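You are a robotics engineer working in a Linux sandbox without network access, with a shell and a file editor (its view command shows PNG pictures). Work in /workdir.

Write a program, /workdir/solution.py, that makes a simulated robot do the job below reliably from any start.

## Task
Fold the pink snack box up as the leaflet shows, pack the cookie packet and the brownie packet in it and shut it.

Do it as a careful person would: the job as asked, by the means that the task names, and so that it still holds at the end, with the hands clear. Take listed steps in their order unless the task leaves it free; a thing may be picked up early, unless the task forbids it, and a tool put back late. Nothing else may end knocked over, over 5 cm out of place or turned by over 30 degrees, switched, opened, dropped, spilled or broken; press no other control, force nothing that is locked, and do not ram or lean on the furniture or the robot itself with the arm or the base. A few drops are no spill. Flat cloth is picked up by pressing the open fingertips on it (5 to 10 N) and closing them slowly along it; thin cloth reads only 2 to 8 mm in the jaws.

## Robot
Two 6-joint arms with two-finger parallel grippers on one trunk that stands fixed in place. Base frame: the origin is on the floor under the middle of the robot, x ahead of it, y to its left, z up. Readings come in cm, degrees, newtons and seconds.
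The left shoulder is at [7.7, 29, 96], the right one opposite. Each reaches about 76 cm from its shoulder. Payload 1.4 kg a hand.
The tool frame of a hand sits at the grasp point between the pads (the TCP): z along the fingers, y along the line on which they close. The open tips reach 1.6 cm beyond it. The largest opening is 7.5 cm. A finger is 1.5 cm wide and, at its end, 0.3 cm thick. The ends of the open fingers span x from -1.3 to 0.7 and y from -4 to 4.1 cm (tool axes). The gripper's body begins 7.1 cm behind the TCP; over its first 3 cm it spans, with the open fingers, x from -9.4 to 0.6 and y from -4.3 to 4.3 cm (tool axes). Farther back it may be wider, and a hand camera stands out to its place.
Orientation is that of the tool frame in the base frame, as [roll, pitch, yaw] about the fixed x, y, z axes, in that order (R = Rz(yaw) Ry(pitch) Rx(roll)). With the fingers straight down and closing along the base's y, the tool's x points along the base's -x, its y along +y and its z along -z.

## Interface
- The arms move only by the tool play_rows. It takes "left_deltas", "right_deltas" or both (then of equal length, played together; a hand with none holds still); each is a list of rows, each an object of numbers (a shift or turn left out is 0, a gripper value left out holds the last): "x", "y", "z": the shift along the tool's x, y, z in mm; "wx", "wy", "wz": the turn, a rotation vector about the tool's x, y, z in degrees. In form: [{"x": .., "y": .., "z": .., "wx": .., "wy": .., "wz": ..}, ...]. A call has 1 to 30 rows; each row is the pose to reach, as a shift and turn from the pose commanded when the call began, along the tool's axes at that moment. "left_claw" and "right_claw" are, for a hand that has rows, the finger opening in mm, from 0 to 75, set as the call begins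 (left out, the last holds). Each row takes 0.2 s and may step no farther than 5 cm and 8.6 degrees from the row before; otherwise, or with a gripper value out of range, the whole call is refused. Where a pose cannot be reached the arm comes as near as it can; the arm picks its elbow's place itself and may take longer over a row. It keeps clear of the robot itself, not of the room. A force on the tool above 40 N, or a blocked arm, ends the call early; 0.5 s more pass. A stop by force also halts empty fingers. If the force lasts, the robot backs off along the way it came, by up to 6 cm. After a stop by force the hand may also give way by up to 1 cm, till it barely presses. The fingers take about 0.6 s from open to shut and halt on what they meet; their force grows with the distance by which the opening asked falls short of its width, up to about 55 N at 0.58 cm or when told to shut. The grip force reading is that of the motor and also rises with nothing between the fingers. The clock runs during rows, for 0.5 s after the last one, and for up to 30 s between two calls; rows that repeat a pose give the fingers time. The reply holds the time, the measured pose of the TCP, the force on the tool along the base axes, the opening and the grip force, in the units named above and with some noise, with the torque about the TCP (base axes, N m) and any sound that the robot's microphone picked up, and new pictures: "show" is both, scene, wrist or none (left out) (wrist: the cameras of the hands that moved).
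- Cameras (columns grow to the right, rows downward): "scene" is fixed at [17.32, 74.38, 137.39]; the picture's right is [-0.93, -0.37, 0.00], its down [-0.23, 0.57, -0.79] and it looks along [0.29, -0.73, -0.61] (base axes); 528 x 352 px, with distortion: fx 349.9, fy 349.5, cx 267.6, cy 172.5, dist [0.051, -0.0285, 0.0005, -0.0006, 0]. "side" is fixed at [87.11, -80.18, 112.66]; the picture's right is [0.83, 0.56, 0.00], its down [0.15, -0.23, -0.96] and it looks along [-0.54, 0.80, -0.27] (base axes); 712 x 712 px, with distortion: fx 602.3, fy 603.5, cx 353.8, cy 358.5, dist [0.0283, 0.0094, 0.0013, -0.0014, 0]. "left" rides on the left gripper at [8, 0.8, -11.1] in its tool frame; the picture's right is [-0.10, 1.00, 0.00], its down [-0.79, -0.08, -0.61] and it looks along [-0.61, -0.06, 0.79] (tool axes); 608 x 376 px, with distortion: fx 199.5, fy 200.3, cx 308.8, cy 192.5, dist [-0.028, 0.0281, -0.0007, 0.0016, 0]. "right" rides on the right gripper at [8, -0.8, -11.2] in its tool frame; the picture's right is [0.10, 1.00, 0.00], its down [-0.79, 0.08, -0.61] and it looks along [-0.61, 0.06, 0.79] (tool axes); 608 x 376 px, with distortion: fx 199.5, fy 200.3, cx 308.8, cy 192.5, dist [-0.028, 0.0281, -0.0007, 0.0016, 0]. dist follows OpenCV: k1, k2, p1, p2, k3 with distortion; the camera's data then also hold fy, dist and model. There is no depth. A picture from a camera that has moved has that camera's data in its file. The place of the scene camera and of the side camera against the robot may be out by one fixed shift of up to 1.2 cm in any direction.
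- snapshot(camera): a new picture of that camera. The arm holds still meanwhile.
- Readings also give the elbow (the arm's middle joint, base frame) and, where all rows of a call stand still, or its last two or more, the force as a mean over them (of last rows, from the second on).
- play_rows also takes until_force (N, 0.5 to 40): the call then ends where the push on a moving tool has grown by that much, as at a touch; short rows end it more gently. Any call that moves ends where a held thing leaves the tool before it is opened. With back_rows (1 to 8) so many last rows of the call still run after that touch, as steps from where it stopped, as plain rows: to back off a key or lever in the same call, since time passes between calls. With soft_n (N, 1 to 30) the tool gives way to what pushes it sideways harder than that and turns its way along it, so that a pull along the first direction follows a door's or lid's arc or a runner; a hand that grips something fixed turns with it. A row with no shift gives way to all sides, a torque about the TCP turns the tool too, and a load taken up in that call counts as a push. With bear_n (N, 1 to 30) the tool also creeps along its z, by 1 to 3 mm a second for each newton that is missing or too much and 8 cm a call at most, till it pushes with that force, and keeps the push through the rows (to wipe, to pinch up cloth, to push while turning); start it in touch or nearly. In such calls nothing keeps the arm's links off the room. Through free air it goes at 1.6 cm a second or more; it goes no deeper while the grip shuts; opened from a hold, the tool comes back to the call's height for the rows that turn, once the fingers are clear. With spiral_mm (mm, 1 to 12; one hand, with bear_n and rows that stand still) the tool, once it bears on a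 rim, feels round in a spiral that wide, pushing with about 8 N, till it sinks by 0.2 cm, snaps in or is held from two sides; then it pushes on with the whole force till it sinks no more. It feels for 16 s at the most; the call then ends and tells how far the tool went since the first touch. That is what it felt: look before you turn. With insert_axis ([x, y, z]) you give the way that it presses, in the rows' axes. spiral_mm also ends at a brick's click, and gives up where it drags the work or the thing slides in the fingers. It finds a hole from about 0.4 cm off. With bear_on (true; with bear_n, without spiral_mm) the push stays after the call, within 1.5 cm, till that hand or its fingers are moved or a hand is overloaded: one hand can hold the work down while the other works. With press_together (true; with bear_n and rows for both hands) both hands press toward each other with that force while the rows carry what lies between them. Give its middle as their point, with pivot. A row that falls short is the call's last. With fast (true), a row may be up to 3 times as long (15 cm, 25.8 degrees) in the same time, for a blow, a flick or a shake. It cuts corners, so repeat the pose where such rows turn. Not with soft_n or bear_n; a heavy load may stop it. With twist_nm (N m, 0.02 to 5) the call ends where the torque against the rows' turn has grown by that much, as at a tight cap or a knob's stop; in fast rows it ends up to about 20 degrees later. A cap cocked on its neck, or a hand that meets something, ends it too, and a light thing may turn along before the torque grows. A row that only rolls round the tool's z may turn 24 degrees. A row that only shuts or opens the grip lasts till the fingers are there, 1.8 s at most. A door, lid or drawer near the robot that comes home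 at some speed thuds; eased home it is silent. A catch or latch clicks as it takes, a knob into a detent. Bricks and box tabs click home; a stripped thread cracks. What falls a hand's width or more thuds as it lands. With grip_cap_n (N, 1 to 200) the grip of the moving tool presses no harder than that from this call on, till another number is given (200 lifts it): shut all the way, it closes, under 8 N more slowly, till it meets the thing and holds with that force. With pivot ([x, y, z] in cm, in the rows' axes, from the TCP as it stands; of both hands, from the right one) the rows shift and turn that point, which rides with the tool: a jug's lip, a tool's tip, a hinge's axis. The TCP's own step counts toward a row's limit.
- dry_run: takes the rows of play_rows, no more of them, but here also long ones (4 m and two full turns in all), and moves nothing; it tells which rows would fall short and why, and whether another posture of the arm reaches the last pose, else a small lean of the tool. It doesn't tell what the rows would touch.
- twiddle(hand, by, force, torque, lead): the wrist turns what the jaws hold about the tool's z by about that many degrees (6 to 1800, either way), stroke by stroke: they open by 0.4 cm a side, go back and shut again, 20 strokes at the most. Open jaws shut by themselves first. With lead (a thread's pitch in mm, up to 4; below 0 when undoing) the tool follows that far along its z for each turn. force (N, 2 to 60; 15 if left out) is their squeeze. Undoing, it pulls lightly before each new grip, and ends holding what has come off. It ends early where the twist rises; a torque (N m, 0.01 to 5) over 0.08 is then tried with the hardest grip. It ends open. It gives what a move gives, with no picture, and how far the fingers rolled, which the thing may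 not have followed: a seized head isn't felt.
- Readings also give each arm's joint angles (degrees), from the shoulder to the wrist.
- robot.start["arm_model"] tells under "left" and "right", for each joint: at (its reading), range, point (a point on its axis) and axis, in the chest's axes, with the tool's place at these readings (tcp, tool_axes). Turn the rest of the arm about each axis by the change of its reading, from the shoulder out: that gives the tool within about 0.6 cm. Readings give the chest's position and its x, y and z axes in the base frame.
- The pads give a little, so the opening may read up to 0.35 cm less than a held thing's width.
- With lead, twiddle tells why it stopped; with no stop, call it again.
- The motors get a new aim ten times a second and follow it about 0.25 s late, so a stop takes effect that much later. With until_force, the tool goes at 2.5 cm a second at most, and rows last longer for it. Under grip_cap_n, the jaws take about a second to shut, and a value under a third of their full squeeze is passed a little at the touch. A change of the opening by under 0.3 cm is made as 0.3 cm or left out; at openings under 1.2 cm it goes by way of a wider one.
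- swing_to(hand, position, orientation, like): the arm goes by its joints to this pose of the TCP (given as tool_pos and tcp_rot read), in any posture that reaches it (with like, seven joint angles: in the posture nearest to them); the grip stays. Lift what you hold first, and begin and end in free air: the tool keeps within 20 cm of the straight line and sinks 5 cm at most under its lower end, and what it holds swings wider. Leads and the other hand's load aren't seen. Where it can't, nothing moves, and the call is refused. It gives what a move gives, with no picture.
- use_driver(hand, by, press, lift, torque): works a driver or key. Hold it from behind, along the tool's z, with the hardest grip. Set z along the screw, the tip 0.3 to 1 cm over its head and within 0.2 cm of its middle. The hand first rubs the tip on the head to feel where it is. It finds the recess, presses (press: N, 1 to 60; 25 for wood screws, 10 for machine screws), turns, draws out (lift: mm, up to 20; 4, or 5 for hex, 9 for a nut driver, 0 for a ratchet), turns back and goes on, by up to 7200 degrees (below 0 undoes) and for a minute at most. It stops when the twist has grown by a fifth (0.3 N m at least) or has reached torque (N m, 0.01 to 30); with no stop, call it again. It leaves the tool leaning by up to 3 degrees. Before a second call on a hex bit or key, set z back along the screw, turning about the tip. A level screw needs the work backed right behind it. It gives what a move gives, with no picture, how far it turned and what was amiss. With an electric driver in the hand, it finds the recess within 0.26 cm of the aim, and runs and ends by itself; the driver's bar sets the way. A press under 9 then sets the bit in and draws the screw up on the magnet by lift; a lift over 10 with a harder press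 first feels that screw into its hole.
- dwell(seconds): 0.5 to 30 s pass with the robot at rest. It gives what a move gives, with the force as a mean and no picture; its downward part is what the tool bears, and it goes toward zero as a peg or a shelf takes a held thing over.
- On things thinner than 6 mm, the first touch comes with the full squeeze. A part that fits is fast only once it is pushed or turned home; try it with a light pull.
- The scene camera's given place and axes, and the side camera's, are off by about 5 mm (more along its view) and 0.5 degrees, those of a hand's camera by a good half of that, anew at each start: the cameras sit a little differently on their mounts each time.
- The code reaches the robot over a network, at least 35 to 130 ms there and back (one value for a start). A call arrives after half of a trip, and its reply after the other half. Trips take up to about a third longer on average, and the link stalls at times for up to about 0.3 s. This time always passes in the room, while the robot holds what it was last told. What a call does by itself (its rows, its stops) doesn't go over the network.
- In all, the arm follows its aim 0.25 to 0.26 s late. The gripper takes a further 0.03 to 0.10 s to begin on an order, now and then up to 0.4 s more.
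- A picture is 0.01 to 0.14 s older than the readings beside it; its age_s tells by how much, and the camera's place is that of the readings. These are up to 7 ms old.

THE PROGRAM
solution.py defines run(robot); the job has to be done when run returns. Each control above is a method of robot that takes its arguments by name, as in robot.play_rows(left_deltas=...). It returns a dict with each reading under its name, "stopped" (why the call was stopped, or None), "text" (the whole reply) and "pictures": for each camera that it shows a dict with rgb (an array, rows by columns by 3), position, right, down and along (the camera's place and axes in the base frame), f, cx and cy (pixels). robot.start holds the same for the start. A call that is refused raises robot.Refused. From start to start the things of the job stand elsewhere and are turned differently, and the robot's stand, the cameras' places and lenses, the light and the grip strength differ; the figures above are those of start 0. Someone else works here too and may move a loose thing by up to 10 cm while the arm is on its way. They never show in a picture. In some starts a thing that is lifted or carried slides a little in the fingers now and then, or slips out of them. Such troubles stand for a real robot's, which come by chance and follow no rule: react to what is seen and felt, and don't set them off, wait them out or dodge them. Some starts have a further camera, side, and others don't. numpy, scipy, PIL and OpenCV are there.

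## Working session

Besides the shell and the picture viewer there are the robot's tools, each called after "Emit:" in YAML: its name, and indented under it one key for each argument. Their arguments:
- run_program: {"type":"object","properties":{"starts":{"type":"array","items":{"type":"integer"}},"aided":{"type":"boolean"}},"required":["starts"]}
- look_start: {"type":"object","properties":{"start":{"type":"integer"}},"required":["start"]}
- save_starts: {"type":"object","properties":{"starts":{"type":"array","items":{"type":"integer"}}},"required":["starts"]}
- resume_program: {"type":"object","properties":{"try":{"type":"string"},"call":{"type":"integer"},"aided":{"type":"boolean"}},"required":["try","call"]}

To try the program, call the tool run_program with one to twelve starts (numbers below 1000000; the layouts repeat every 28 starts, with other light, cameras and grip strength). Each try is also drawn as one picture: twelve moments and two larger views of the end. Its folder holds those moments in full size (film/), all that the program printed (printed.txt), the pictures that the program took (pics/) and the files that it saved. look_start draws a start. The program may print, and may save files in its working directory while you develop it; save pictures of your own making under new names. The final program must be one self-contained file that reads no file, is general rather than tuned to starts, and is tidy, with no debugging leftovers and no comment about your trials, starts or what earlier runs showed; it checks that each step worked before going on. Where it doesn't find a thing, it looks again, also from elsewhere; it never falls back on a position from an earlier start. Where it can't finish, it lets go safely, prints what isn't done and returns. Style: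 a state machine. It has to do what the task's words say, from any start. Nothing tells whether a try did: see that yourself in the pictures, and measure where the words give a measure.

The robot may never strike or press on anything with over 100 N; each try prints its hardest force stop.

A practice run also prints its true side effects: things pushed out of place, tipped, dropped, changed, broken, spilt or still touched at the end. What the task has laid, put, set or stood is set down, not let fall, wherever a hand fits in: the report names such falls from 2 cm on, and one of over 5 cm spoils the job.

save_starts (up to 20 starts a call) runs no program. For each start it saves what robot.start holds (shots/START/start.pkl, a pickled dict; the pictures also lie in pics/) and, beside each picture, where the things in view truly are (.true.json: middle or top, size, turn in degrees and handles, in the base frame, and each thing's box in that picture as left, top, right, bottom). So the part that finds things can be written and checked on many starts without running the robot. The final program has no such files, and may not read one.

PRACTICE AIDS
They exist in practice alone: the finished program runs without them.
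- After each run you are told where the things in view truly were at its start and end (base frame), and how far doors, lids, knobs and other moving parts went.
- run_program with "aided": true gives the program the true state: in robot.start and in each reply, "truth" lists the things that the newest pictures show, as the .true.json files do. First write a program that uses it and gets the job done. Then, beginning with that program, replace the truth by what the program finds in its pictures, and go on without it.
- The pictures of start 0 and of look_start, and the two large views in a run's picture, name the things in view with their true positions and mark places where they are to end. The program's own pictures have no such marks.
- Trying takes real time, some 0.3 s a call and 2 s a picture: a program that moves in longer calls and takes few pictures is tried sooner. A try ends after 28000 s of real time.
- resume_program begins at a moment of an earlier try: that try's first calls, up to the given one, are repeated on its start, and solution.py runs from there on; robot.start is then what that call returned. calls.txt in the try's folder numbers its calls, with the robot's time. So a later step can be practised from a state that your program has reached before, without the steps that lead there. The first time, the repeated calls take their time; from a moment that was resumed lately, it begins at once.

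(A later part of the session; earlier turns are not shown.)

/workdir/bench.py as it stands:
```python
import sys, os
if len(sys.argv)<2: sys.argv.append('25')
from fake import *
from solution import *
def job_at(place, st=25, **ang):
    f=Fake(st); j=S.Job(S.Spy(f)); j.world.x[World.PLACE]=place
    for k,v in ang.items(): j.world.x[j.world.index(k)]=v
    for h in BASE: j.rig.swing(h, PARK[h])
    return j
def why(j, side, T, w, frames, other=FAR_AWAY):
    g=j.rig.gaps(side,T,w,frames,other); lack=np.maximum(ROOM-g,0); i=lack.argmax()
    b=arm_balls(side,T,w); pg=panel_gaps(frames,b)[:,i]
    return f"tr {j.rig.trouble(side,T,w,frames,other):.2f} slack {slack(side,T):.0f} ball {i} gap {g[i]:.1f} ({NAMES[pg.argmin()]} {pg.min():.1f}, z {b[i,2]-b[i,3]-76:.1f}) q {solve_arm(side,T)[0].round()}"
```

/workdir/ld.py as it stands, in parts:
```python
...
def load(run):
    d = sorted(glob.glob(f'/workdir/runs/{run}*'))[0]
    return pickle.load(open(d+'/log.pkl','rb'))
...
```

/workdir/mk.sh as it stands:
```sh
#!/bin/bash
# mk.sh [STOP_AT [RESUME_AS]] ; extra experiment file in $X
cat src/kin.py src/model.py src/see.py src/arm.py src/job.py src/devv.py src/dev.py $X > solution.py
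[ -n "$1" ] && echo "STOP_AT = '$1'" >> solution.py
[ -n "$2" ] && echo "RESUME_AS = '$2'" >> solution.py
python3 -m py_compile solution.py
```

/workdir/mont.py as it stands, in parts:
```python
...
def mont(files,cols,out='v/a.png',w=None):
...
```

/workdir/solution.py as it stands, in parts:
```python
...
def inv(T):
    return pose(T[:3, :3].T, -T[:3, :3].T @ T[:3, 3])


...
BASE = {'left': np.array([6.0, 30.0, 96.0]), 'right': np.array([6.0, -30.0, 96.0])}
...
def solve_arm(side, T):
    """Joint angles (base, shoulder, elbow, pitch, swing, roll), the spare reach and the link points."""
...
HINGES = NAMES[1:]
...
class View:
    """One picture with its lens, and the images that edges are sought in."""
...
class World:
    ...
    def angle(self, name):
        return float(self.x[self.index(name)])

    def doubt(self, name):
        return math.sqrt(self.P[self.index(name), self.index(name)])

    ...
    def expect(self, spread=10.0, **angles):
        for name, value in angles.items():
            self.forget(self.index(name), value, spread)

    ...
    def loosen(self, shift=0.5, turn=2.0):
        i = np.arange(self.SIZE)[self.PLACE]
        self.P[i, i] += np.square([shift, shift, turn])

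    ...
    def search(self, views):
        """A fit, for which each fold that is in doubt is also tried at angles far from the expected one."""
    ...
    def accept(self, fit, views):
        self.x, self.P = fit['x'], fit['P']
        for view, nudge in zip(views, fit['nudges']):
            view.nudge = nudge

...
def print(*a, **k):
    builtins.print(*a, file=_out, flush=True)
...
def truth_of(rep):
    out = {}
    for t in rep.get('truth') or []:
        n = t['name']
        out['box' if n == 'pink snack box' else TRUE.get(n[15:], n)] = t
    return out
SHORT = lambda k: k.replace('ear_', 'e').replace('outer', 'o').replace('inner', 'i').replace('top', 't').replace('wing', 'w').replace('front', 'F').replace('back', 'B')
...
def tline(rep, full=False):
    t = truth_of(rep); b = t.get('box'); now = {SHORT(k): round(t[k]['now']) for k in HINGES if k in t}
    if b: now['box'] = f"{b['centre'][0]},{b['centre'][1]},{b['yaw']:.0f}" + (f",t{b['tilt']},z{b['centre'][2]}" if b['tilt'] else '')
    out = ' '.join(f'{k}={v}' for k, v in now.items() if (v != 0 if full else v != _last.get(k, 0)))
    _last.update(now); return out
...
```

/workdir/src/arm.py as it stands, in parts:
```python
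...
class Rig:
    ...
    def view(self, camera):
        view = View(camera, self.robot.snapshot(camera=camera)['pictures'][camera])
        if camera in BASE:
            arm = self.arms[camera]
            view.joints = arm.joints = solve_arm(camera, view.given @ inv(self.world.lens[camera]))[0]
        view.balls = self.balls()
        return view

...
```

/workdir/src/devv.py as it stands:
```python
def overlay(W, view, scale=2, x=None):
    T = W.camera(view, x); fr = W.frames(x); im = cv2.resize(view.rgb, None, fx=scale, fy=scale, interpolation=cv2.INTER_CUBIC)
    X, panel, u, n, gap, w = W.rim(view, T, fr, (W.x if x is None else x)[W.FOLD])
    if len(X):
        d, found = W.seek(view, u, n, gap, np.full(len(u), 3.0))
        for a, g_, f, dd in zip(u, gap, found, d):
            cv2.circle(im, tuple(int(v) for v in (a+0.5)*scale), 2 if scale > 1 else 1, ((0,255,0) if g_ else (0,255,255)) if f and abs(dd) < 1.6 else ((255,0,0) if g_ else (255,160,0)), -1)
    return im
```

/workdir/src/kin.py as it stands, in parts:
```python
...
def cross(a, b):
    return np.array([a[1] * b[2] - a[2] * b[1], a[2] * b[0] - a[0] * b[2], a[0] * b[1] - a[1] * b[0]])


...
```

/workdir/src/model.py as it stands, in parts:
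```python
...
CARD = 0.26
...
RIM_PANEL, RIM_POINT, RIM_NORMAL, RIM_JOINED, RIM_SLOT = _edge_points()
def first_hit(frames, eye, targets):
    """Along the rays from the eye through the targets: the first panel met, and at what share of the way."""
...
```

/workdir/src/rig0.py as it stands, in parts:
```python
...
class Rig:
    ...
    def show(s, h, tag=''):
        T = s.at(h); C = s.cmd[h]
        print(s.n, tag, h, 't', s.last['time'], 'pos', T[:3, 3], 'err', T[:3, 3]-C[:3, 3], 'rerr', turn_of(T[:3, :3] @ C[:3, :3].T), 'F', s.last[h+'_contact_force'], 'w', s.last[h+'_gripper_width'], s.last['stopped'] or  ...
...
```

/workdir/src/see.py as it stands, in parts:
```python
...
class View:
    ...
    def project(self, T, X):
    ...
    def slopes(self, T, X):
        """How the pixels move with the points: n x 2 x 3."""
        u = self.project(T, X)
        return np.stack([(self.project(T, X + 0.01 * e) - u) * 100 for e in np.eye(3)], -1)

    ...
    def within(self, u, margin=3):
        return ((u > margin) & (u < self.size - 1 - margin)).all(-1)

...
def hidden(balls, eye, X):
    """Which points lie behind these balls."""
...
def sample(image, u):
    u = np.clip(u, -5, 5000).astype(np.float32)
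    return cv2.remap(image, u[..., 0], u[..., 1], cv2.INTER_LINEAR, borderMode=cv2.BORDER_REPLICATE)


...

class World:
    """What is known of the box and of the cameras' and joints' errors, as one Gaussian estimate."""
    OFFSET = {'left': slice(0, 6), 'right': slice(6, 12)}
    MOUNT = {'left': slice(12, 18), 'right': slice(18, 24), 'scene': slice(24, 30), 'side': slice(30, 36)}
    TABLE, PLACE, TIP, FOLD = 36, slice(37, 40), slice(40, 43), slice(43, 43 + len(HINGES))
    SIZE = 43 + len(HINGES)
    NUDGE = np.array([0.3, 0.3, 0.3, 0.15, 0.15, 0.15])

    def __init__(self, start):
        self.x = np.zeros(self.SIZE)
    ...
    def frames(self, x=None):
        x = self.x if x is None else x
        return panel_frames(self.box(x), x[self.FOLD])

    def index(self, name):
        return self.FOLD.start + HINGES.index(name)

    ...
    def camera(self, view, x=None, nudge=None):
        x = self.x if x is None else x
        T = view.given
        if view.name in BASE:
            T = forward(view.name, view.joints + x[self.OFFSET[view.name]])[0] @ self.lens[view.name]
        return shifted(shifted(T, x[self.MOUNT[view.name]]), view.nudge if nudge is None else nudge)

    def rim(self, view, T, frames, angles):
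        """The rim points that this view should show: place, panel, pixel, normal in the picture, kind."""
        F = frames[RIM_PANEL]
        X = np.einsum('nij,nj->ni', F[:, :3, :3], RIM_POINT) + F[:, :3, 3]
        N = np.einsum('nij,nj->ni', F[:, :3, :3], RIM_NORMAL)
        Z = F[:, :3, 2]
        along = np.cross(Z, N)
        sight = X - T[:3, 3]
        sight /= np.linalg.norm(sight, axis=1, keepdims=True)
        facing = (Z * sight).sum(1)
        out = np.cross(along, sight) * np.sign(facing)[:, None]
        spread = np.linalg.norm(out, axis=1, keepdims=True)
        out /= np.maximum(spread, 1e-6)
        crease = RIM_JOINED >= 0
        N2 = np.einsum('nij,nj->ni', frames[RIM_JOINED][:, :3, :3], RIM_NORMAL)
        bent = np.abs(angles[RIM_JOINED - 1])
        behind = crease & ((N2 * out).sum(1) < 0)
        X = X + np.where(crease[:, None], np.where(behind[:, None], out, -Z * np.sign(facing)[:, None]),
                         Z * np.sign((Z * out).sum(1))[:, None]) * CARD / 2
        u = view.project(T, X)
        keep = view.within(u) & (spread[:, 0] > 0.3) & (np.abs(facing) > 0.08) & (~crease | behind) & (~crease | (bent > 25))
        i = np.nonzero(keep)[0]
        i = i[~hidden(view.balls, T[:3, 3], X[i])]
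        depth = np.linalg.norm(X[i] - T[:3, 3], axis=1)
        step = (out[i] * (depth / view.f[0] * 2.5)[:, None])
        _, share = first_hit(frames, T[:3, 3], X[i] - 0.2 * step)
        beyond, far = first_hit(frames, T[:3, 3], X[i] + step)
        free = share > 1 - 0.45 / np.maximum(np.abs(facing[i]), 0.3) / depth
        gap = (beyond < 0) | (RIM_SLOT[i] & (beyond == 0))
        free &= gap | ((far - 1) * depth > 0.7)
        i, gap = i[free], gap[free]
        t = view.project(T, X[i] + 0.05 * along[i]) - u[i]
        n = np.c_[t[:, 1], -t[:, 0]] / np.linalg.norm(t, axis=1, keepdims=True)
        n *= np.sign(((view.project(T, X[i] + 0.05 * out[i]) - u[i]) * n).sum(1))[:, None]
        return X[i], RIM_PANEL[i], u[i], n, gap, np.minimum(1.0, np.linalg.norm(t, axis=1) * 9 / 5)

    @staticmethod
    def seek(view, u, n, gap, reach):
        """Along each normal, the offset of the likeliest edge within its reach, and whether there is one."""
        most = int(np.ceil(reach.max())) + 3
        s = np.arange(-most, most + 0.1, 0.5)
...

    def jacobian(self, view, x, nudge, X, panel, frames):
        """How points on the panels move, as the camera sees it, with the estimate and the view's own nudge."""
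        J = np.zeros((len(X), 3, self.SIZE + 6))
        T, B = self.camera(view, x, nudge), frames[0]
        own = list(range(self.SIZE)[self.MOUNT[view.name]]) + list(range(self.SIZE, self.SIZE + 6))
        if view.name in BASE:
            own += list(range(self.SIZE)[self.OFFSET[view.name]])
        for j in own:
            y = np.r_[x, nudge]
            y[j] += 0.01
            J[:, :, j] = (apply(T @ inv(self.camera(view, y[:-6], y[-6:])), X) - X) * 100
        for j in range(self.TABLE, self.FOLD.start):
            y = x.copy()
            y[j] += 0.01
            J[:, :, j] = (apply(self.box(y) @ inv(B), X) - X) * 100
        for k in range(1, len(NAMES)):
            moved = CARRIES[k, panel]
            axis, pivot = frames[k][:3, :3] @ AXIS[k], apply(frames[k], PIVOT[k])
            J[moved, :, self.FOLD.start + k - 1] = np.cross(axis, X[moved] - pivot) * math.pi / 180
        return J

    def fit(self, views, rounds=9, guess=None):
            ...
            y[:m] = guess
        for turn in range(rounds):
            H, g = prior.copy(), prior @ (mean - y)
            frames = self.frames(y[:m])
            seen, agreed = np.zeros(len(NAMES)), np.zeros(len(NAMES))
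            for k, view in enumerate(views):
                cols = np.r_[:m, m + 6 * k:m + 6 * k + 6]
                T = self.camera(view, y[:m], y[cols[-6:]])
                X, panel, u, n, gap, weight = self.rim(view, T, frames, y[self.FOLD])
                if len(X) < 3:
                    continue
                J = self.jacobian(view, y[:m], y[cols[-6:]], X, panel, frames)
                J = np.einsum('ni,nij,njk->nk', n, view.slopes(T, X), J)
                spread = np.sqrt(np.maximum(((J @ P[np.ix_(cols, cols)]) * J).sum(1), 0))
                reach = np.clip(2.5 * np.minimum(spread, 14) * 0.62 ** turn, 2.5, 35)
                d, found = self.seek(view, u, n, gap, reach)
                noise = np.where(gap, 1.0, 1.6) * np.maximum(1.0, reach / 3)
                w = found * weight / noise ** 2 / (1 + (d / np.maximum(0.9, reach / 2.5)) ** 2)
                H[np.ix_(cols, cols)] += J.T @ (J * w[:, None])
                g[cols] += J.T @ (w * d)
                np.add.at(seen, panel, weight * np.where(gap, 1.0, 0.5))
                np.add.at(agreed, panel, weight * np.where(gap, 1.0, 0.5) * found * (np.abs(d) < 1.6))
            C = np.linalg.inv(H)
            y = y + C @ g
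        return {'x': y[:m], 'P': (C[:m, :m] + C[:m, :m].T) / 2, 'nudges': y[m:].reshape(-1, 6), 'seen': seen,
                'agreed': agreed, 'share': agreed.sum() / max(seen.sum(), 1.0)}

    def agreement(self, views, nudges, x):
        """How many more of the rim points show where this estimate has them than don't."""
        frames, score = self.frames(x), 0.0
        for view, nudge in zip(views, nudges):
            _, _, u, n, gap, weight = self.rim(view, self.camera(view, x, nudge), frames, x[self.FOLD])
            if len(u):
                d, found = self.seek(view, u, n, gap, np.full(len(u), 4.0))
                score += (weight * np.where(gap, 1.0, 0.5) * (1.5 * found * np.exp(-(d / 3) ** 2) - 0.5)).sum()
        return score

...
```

```bash
cd /workdir && cat mont.py; python3 - <<'E'
import pickle, sys, builtins
sys.argv=['x','25']
import numpy as np
from solution import *
for run in ('016_start53','016_start21'):
  L=pickle.load(open(f'runs/{run}/log.pkl','rb'))
  for e in L[74:91]:
    if 'left_tool_pos' in e:
        builtins.print(e['n'], e['call'][:5], 'R', e['right_tool_pos'], e['cmd']['right'][:3,3].round(1), 'L', e['left_tool_pos'], tline(e))
E
python3 mont.py 2 640 runs/016_start53/o084_scene.jpg runs/016_start53/o084_left.jpg runs/016_start21/o089_scene.jpg runs/016_start21/o089_left.jpg
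```

```text
import sys, numpy as np
from PIL import Image, ImageDraw
def mont(files,cols,out='v/a.png',w=None):
    ims=[Image.open(f).convert('RGB') if isinstance(f,str) else Image.fromarray(f) for f in files]
    w=w or ims[0].width
    ims=[i.resize((w,int(i.height*w/i.width)),Image.LANCZOS) for i in ims]
    h=max(i.height for i in ims); rows=-(-len(ims)//cols)
    M=Image.new('RGB',(w*cols,h*rows))
    for k,i in enumerate(ims):
        if isinstance(files[k],str): ImageDraw.Draw(i).text((3,3),files[k].split('/')[-1],fill=(255,255,0))
        M.paste(i,(k%cols*w,k//cols*h))
    M.save(out)
if __name__=='__main__':
    mont(sys.argv[3:],int(sys.argv[1]),w=int(sys.argv[2]))
74 play_ R [55.23, -6.59, 82.22] [55.3 -6.8 82.1] L [33.58, 10.65, 83.07] F=36 lid=1 efR=1 wR=2 efL=58 box=40.6,6.7,-92,t16,z77.9
75 play_ R [55.23, -6.63, 82.21] [55.3 -6.8 82.1] L [30.78, 5.71, 86.41] 
77 dwell R [55.24, -6.63, 82.22] [55.3 -6.8 82.1] L [30.78, 5.9, 86.42] 
78 play_ R [55.3, -6.65, 82.22] [55.3 -6.8 82.1] L [38.5, 11.99, 82.27] 
79 play_ R [55.31, -6.67, 82.22] [55.3 -6.8 82.1] L [38.43, 11.98, 77.64] B=3 wR=4 oL=1 box=40.7,6.7,-92,t14,z77.8
80 play_ R [55.51, -6.8, 82.13] [55.3 -6.8 82.1] L [39.14, 11.77, 77.03] F=37 B=10 lid=4 wR=10 oL=3 box=41.5,6.5,-91,t8,z77.2
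81 play_ R [55.58, -6.83, 82.08] [55.3 -6.8 82.1] L [39.33, 11.7, 76.85] B=12 lid=5 wR=12 box=41.7,6.4,-91,t6,z76.9
82 play_ R [55.59, -6.83, 82.07] [55.3 -6.8 82.1] L [39.15, 11.93, 76.72] box=41.7,6.4,-91,t6,z77.0
85 play_ R [40.37, -3.36, 86.82] [40.1 -3.5 87.2] L [38.57, 12.14, 76.25] B=1 efL=57 oL=1 box=41.9,6.7,-89
86 dwell R [40.33, -3.4, 86.78] [40.1 -3.5 87.2] L [38.56, 12.14, 76.26] box=41.8,6.7,-89
87 play_ R [54.08, -4.64, 84.75] [54.  -4.9 84.1] L [38.56, 12.14, 76.26] lid=-1 wR=11
88 play_ R [40.38, -3.37, 86.83] [40.1 -3.5 87.2] L [38.56, 12.14, 76.26] 
89 dwell R [40.22, -3.45, 86.77] [40.1 -3.5 87.2] L [38.55, 12.14, 76.26] 
90 play_ R [54.08, -4.59, 84.82] [54.  -4.9 84.1] L [38.54, 12.14, 76.26] 
74 dwell R [30.74, -0.46, 100.2] [ 30.2  -0.5 100.5] L [28.64, 14.09, 76.96] F=85 B=6 lid=4 oR=1 wR=3 box=31.6,10.0,-99,t85,z82.3
75 play_ R [51.86, -3.75, 82.2] [51.7 -3.9 81.2] L [28.69, 14.08, 77.02] F=33 B=0 lid=1 wR=2 box=36.2,9.3,-99,t33,z79.5
76 play_ R [51.85, -3.78, 82.12] [51.7 -3.9 81.2] L [28.84, 13.88, 79.14] F=39 box=36.7,9.2,-99,t20,z78.3
77 play_ R [51.86, -3.78, 82.11] [51.7 -3.9 81.2] L [29.87, 13.5, 83.14] 
78 play_ R [51.86, -3.77, 82.11] [51.7 -3.9 81.2] L [31.29, 15.57, 87.25] 
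80 dwell R [51.87, -3.77, 82.1] [51.7 -3.9 81.2] L [31.23, 15.49, 87.3] 
81 play_ R [51.89, -3.79, 82.02] [51.7 -3.9 81.2] L [33.81, 10.76, 82.85] box=36.7,9.3,-99,t20,z78.3
82 play_ R [51.9, -3.8, 81.99] [51.7 -3.9 81.2] L [33.62, 11.02, 78.16] B=2 lid=2 box=36.8,9.2,-99,t19,z78.1
83 play_ R [51.94, -3.87, 81.83] [51.7 -3.9 81.2] L [34.2, 10.73, 77.47] B=14 lid=10 wR=6 oL=2 box=37.5,9.0,-99,t9,z77.1
84 play_ R [51.96, -3.9, 81.78] [51.7 -3.9 81.2] L [34.52, 10.56, 77.22] B=19 lid=11 wR=10 box=37.9,8.8,-99,t5,z76.7
85 play_ R [51.98, -3.93, 81.58] [51.7 -3.9 81.2] L [34.78, 10.43, 76.99] B=24 wR=12 oL=1 box=38.2,8.7,-99,t2,z76.4
86 play_ R [51.99, -3.94, 81.55] [51.7 -3.9 81.2] L [35.01, 10.34, 76.86] B=28 box=38.4,8.6,-99
87 play_ R [52.03, -4.0, 81.54] [51.7 -3.9 81.2] L [34.62, 10.74, 76.98] B=24 lid=8 wR=6 box=38.2,8.7,-99,t4,z76.6
90 play_ R [37.34, -0.73, 86.95] [36.4 -1.1 87.5] L [34.06, 10.75, 76.82] B=116 lid=7 oR=0 wR=3 box=37.4,8.6,-103
```

View /workdir/v/a.png

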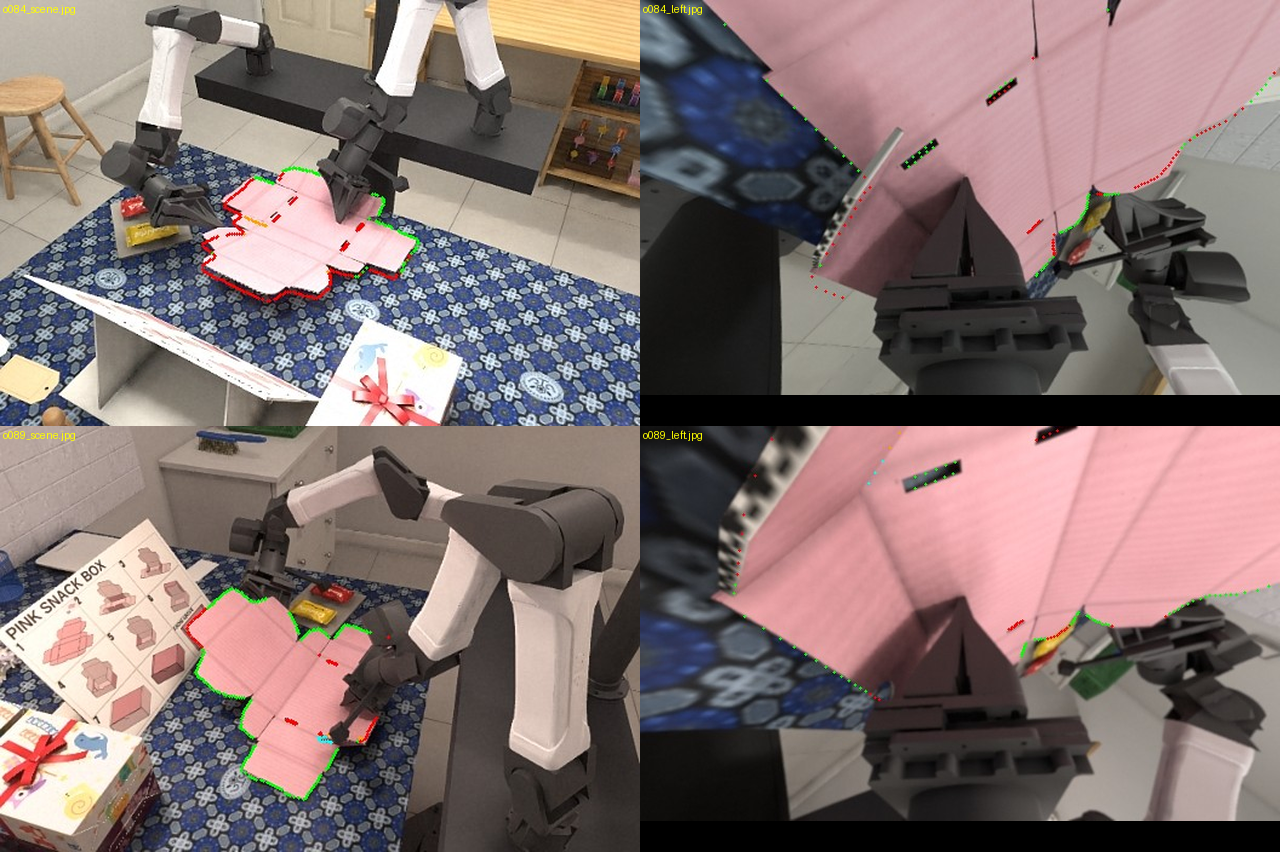

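```bash
cd /workdir
python3 - <<'E'
import pickle, sys, builtins
sys.argv=['x','25']
import numpy as np
from solution import *
import mont
L=pickle.load(open('runs/016_start21/log.pkl','rb'))
ims=[L[n]['pictures'][c]['rgb'] for n,c in ((96,'right'),(79,'left'))]
L=pickle.load(open('runs/016_start53/log.pkl','rb'))
ims+=[L[n]['pictures'][c]['rgb'] for n,c in ((142,'left'),(171,'right'))]
mont.mont(ims,2,w=800)
E
```

```text
(no output)
```

View /workdir/v/a.png

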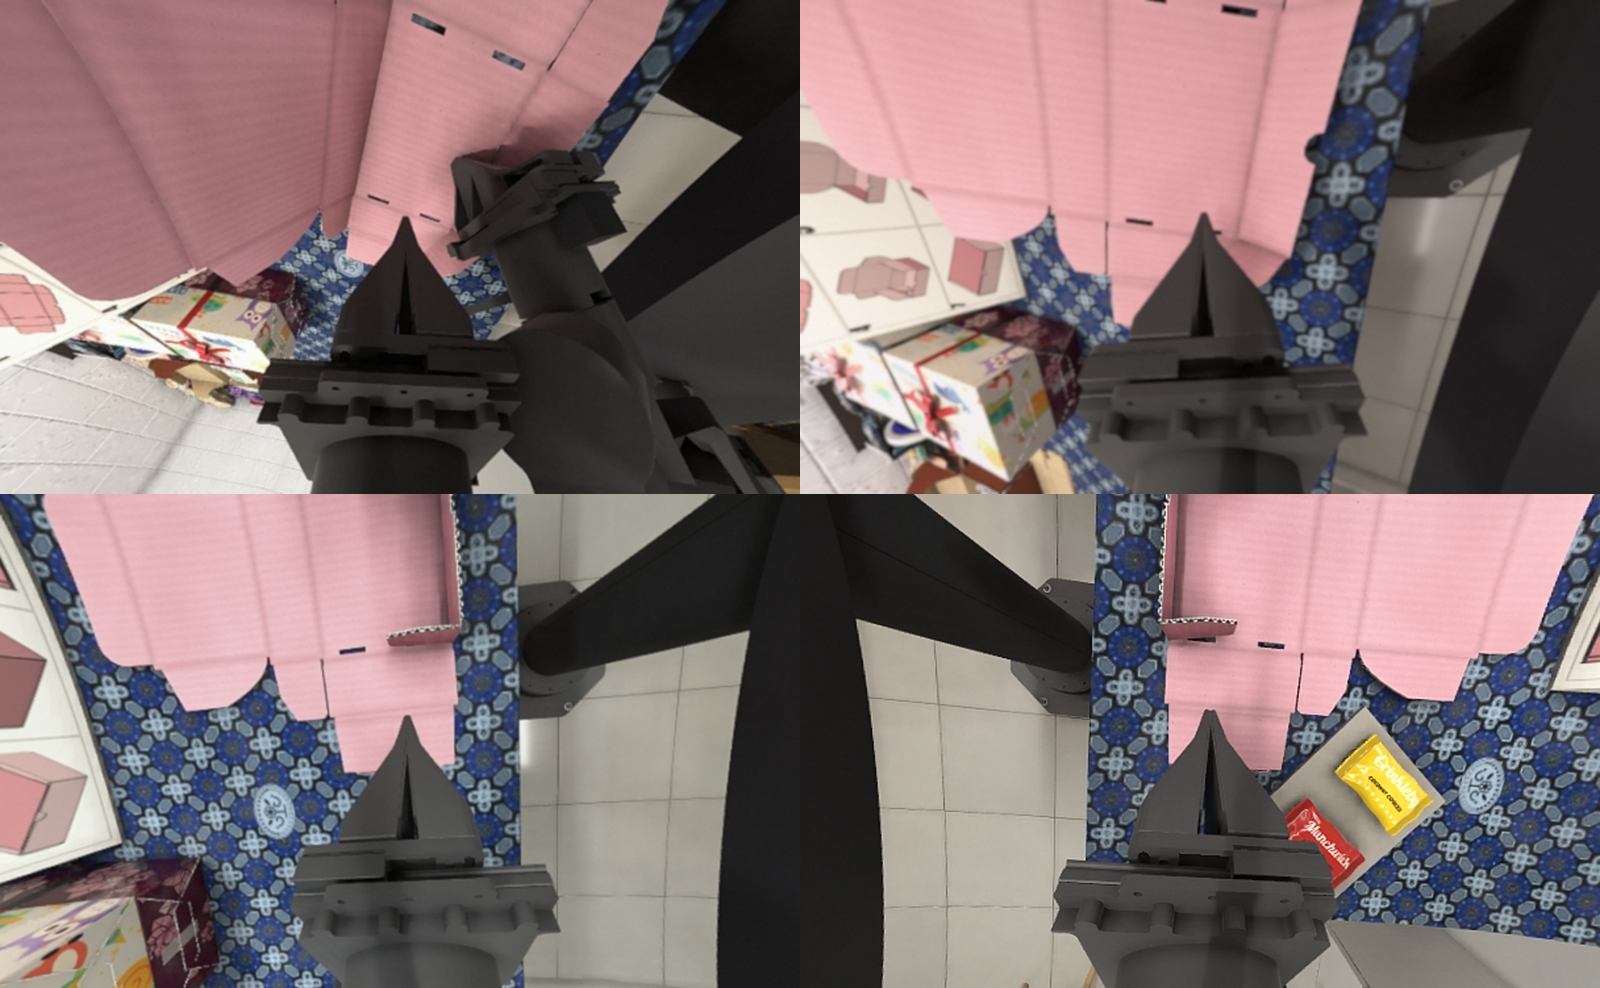

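```bash
cd /workdir && cat vt.py && python3 - <<'E'
s=open('src/see.py').read()
a=s.index("    def rim(self"); b=s.index("    def jacobian(self")
new='''    def rim(self, view, T, frames, angles):
        """The rim points that this view should show."""
        eye, F = T[:3, 3], frames[RIM_PANEL]
        X = np.einsum('nij,nj->ni', F[:, :3, :3], RIM_POINT) + F[:, :3, 3]
        N, Z = np.einsum('nij,nj->ni', F[:, :3, :3], RIM_NORMAL), F[:, :3, 2]
        along, depth = np.cross(Z, N), np.linalg.norm(X - eye, axis=1, keepdims=True)
        sight = (X - eye) / depth
        facing = (Z * sight).sum(1)
        out = np.cross(along, sight) * np.sign(facing)[:, None]
        spread = np.linalg.norm(out, axis=1, keepdims=True)
        out /= np.maximum(spread, 1e-6)
        crease = RIM_JOINED >= 0
        behind = (np.einsum('nij,nj->ni', frames[RIM_JOINED][:, :3, :3], RIM_NORMAL) * out).sum(1) < 0
        outline = np.where(crease, behind & (np.abs(angles[RIM_JOINED - 1]) > 25), True)
        to_face = np.where(crease[:, None], out, -Z * np.sign(facing)[:, None]) * CARD / 2
        pixel = depth / view.f[0] * np.maximum(sight @ T[:3, 2], 0.3)[:, None] ** 1.5
        band = np.maximum(-2 * (to_face * out).sum(1), 0) / pixel[:, 0]
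        keep = view.within(view.project(T, X)) & (spread[:, 0] > 0.3) & outline & ((np.abs(facing) > 0.08) | (band > 1.2))
        i = np.nonzero(keep)[0]
        i = i[~hidden(view.balls, eye, X[i])]
        face, step = X[i] + to_face[i], out[i] * pixel[i]
        near = 1 - 0.45 / np.maximum(np.abs(facing[i]), 0.3) / depth[i, 0]
        free = first_hit(frames, eye, face - 0.5 * step)[1] > near
        backed = first_hit(frames, eye, face - 2.5 * step)[0] >= 0
        beyond, far = first_hit(frames, eye, face + (2.5 + band[i, None]) * step)
        gap = (beyond < 0) | (RIM_SLOT[i] & (beyond == 0))
        free &= backed & (gap | ((far - 1) * depth[i, 0] > 0.7))
        i, gap = i[free], gap[free]
        band = np.where(gap | (band[i] < 1.2), 0, band[i])
        X = X[i] + to_face[i] * (band == 0)[:, None]
        u = view.project(T, X)
        t = view.project(T, X + 0.05 * along[i]) - u
        length = np.linalg.norm(t, axis=1)
        n = np.c_[t[:, 1], -t[:, 0]] / length[:, None]
        n *= np.sign(((view.project(T, X + 0.05 * out[i]) - u) * n).sum(1))[:, None]
        sure = gap | (band > 0)
        return Rim(X, RIM_PANEL[i], u, n, gap, band, np.minimum(1.0, length * 9 / 5) * np.where(sure, 1.0, 0.4))

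    @staticmethod
    def seek(view, rim, reach):
        """Along each normal, the offset of the likeliest edge within its reach, and whether there is one."""
        most = int(np.ceil(reach.max())) + 3
        s = np.arange(-most, most + 0.1, 0.5)
        n = rim.normal[:, None]
        Q = rim.pixel[:, None] + n * s[None, :, None]
        t, aside = n[..., ::-1] * (-1.3, 1.3), n * (rim.band[:, None, None] / 2 + 1.2)
        smooth = lambda im, Q: (sample(im, Q) + sample(im, Q + t) + sample(im, Q - t)) / 3
        red, light = smooth(view.red, Q), smooth(view.light, Q)
        pink = sample(view.pink, Q) * view.within(Q, 1)
        s, middle = s[5:-5], Q[:, 5:-5]
        level = np.maximum(red[:, :-10], 25)
        cut = (red[:, 3:-7] - red[:, 7:-3]) / level * (red[:, 10:] < 0.6 * level) * view.within(Q[:, 10:], 1)
        shade = np.abs(light[:, 3:-7] - light[:, 7:-3]) * pink[:, 10:]
        strength = np.where(rim.gap[:, None], cut / 0.22, shade / 0.035) * pink[:, :-10]
        sides = np.minimum(smooth(view.red, middle - aside), smooth(view.red, middle + aside))
        strength = np.where(rim.band[:, None] > 0, (sides - red[:, 5:-5]) / np.maximum(sides, 20) / 0.18, strength)
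        score = np.minimum(strength, 2.0 + 0.1 * strength) * np.exp(-0.7 * (s / reach[:, None]) ** 2)
        peak = np.zeros_like(strength, bool)
        peak[:, 1:-1] = (strength[:, 1:-1] >= strength[:, :-2]) & (strength[:, 1:-1] > strength[:, 2:])
        score *= peak & (np.abs(s) <= reach[:, None]) & (strength > 1)
        k = np.clip(score.argmax(1), 1, len(s) - 2)
        i = np.arange(len(k))
        a, b, c = strength[i, k - 1], strength[i, k], strength[i, k + 1]
        return s[k] + 0.5 * np.clip(0.5 * (a - c) / np.minimum(a - 2 * b + c, -1e-6), -0.5, 0.5), score[i, k] > 0

'''
s=s[:a]+new+s[b:]
s=s.replace('''class World:
''','''# Points on the panels' rims as a view shows them. gap: the table lies behind; band: width of the cut edge in pixels.
Rim = collections.namedtuple('Rim', 'point panel pixel normal gap band weight')


class World:
''')
s=s.replace('''                X, panel, u, n, gap, weight = self.rim(view, T, frames, y[self.FOLD])
                if len(X) < 3:
                    continue
                J = self.jacobian(view, y[:m], y[cols[-6:]], X, panel, frames)
                J = np.einsum('ni,nij,njk->nk', n, view.slopes(T, X), J)''','''                rim = self.rim(view, T, frames, y[self.FOLD])
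                if len(rim.point) < 3:
                    continue
                J = self.jacobian(view, y[:m], y[cols[-6:]], rim.point, rim.panel, frames)
                J = np.einsum('ni,nij,njk->nk', rim.normal, view.slopes(T, rim.point), J)''')
s=s.replace('''                d, found = self.seek(view, u, n, gap, reach)
                noise = np.where(gap, 1.0, 1.6) * np.maximum(1.0, reach / 3)
                w = found * weight / noise ** 2 / (1''','''                d, found = self.seek(view, rim, reach)
                w = found * rim.weight / np.maximum(1.0, reach / 3) ** 2 / (1''')
s=s.replace('''                np.add.at(seen, panel, weight * np.where(gap, 1.0, 0.5))
                np.add.at(agreed, panel, weight * np.where(gap, 1.0, 0.5) * found * (np.abs(d) < 1.6))''','''                np.add.at(seen, rim.panel, rim.weight)
                np.add.at(agreed, rim.panel, rim.weight * found * (np.abs(d) < 1.6))''')
s=s.replace('''            _, _, u, n, gap, weight = self.rim(view, self.camera(view, x, nudge), frames, x[self.FOLD])
            if len(u):
                d, found = self.seek(view, u, n, gap, np.full(len(u), 4.0))
                score += (weight * np.where(gap, 1.0, 0.5) * (1.5''','''            rim = self.rim(view, self.camera(view, x, nudge), frames, x[self.FOLD])
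            if len(rim.point):
                d, found = self.seek(view, rim, np.full(len(rim.point), 4.0))
                score += (rim.weight * (1.5''')
open('src/see.py','w').write(s)
open('src/devv.py','w').write('''def overlay(W, view, scale=2, x=None):
    T = W.camera(view, x); fr = W.frames(x); im = cv2.resize(view.rgb, None, fx=scale, fy=scale, interpolation=cv2.INTER_CUBIC)
    rim = W.rim(view, T, fr, (W.x if x is None else x)[W.FOLD])
    if len(rim.point):
        d, found = W.seek(view, rim, np.full(len(rim.point), 3.0))
        for a, g_, b_, f, dd in zip(rim.pixel, rim.gap, rim.band, found, d):
            cv2.circle(im, tuple(int(v) for v in (a+0.5)*scale), 2 if scale > 1 else 1, ((0,255,0) if g_ else (0,0,255) if b_ else (0,255,255)) if f and abs(dd) < 1.6 else ((255,0,0) if g_ or b_ else (255,160,0)), -1)
    return im
''')
E
```

```text
# replay logged looks offline: python3 vt.py run call...   (prior = logged state before the look)
import sys; args=sys.argv[1:]; sys.argv=sys.argv[:1]
from bench import *
import pickle
from PIL import Image
L=pickle.load(open(f'runs/{args[0]}/log.pkl','rb')); W=World(L[0]); N={e['n']:e for e in L}; tiles=[]
for a in args[1:]:
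    ns=[int(v) for v in a.split('+')]; e=N[ns[0]]; W.x=e['x'].copy(); W.P=e['P'].astype(float); W.P=(W.P+W.P.T)/2+np.eye(W.SIZE)*1e-6; views=[]
    for n in ns:
        cam=list(N[n]['pictures'])[0]; v=View(cam,N[n]['pictures'][cam]); v.balls=N[n]['balls']
        if cam in BASE: v.joints=solve_arm(cam,v.given@inv(W.lens[cam]))[0]
        views.append(v)
    prior={k:W.angle(k) for k in HINGES if W.doubt(k)>1}; t0=time.time()
    fit=W.search(views); W.accept(fit,views); t=truth_of(N[ns[-1]])
    sys.stdout.write(f"{a} {fit['share']:.2f} n{fit['seen'].sum():.0f} {time.time()-t0:.1f}s tip {W.x[W.TIP].round(1)} "+' '.join(f"{k} {p:.0f}>{W.angle(k):.0f}±{W.doubt(k):.0f}/{t[k]['now'] if k in t else '?'}" for k,p in prior.items())+'\n')
    tiles+=[cv2.resize(overlay(W,v,2),(790,488)) for v in views]
if len(tiles)%2: tiles.append(tiles[0]*0)
Image.fromarray(np.vstack([np.hstack(tiles[i:i+2]) for i in range(0,min(len(tiles),4),2)])).save('v/a.png')
```

```bash
cd /workdir && cat > vr.py <<'E'
# vision regression: python3 vr.py run... ; prior = truth + 6 deg
import sys; args=sys.argv[1:]; sys.argv=sys.argv[:1]
from bench import *
import pickle
for run in args:
    L=pickle.load(open(f'runs/{run}/log.pkl','rb')); W=World(L[0]); known={}; out=[]
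    for e in L:
        t=truth_of(e); known.update(t)
        if e['call']!='snapshot' or e['n']<40 or known['box']['tilt']>1: continue
        cam=list(e['pictures'])[0]; W.x=e['x'].copy(); W.P=e['P'].astype(float); W.P=(W.P+W.P.T)/2+np.eye(W.SIZE)*1e-6
        W.level(); W.loosen(0.4,1.5)
        ang={k:known[k]['now'] if k in known else 0 for k in HINGES}
        for k,a in ang.items(): W.expect(6 if a>10 else 0.5, **{k:a+(6 if a>10 else 0)})
        v=View(cam,e['pictures'][cam]); v.balls=e['balls']
        if cam in BASE: v.joints=solve_arm(cam,v.given@inv(W.lens[cam]))[0]
        fit=W.search([v]); W.accept(fit,[v]); b=known['box']; x=W.x[W.PLACE]
        sys.stdout.write(f"{e['n']}{cam[0]} {fit['share']:.2f} n{fit['seen'].sum():.0f} d {x[0]-b['centre'][0]:.1f},{x[1]-b['centre'][1]:.1f},{x[2]-b['yaw']:.1f} "+' '.join(f"{SHORT(k)}{W.angle(k)-a:+.0f}±{W.doubt(k):.0f}" for k,a in ang.items() if a>10)+'\n')
E
cp solution.py /tmp/old_solution.py; python3 vr.py 016_start21 016_start53 > /tmp/old.txt; ./mk.sh; python3 vr.py 016_start21 016_start53 > /tmp/new.txt; paste /tmp/old.txt /tmp/new.txt | column -t -s $'\t'
```

```text
bash: column: command not found
```

```bash
cd /workdir && pr -m -t -w 140 /tmp/old.txt /tmp/new.txt | expand | sed 's/  */ /g' | head -34
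```

```text
43l 0.84 n114 d 0.4,0.0,-0.3 efL+3±1 43l 0.89 n115 d 0.3,0.1,-0.1 efL+1±1
46l 0.80 n97 d 0.2,0.2,-0.8 efL+4±4 46l 0.83 n93 d 0.2,0.2,-0.7 efL+0±4
50l 0.84 n90 d 0.2,-0.1,-1.7 efL+4±1 50l 0.82 n90 d 0.1,-0.0,-1.6 efL+2±1
53l 0.92 n119 d 0.4,0.1,-0.7 efL+5±1 53l 0.94 n120 d 0.4,0.2,-0.7 efL+2±1
96r 0.85 n101 d 0.6,-0.2,0.0 F+6±4 B-0±1 efL+6±6 96r 0.84 n104 d 0.6,-0.2,-0.0 F+4±4 B+0±1 efL+6±6
42l 0.93 n113 d 0.3,0.1,-0.3 efL+3±1 42l 0.98 n114 d 0.2,0.2,-0.3 efL+1±1
45l 0.85 n109 d 0.1,-0.0,-0.7 efL+4±1 45l 0.86 n109 d 0.1,0.0,-0.6 efL+2±1
49l 0.86 n107 d 0.2,-0.1,-0.9 efL+4±1 49l 0.84 n106 d 0.1,-0.0,-0.8 efL-1±2
52l 0.87 n136 d 0.3,-0.0,-0.8 efL+7±1 52l 0.97 n130 d 0.2,0.1,-0.8 efL+1±1
103r 0.96 n140 d 0.9,-0.0,-0.3 F+4±1 wR+6±6 efL+8±4 103r 0.99 n140 d 0.9,-0.1,-0.4 F+1±1 wR+6±6 efL+6±6
113r 0.84 n103 d 1.1,0.3,-0.3 F+3±1 wR+6±6 efL+6±6 113r 0.93 n106 d 1.1,0.2,-0.3 F+1±1 wR+24±4 efL+6±6
119l 0.87 n101 d 0.9,0.1,-1.4 F+4±0 wR+0±1 efL-3±2 119l 0.99 n108 d 1.0,0.1,-1.3 F+1±0 wR+1±1 efL+1±0
120r 0.74 n90 d 0.9,0.1,-1.8 F+13±3 wR+6±6 efL-5±2 120r 0.92 n93 d 1.0,-0.1,-1.1 F+1±1 wR+6±6 efL+2±2
126r 0.69 n99 d 0.6,-0.5,-1.1 F+4±2 wR+6±6 efL+4±3 126r 0.92 n97 d 0.9,-0.3,-0.7 F+1±1 wR+6±6 efL+2±2
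128l 0.86 n130 d 0.5,-0.2,-0.7 F+3±1 wR+2±2 efL-0±1 128l 0.87 n140 d 0.7,-0.1,-0.7 F+0±1 wR+4±2 efL+1±0
134l 0.94 n167 d 0.2,-0.1,-1.3 F+3±1 wR-0±1 efL-0±1 134l 0.93 n172 d 0.4,-0.0,-1.1 F+1±1 wR+1±1 efL+2±1
136l 0.91 n117 d 0.5,-0.0,-0.6 F+7±2 wR-15±3 efL-19±1 136l 0.99 n140 d 0.6,-0.1,-0.5 F+1±0 wR+1±4 efL+1±1
142l 0.97 n120 d 0.5,0.1,-0.7 F+5±1 wR+6±6 efL+1±1 142l 0.98 n125 d 0.6,0.0,-0.5 F+1±1 wR+6±6 efL+2±1
145l 0.90 n112 d 0.4,-0.5,-1.0 F+0±1 wR+1±1 efL-5±2 145l 0.94 n117 d 0.4,-0.1,-1.3 F+1±1 wR+1±1 efL+1±2
150l 0.90 n80 d 0.5,-0.6,-1.0 F+2±1 wR+0±1 efL-3±2 150l 0.97 n84 d 0.5,-0.2,-1.4 F+1±1 wR+0±1 efL+0±1
156r 0.94 n142 d 0.3,-0.5,-0.8 F+3±0 wR+1±1 efL+4±3 156r 0.94 n144 d 0.4,-0.6,-0.9 F-0±0 wR-0±1 efL+1±3
163r 0.94 n138 d 0.5,-0.3,0.3 F+3±1 wR+6±6 efL+2±2 163r 0.95 n164 d 0.5,-0.3,0.3 F-0±1 wR+6±6 efL-0±2
165r 0.96 n167 d 0.7,-0.4,-0.3 F-0±1 wR+2±1 efL+2±2 165r 1.00 n183 d 0.6,-0.5,-0.3 F+1±0 wR+0±1 efL+1±2
171r 0.99 n122 d 0.6,-0.6,0.2 F+5±1 efR+1±1 wR+1±1 efL+6±6 171r 1.00 n128 d 0.6,-0.5,0.0 F+1±1 efR+2±1 wR-1±1 efL+6±6
174r 0.92 n120 d 0.7,-0.8,0.3 F+1±1 efR+1±2 wR+1±2 efL+5±5 174r 0.94 n120 d 0.6,-1.0,0.0 F-1±1 efR+1±2 wR-1±2 efL+4±5
```

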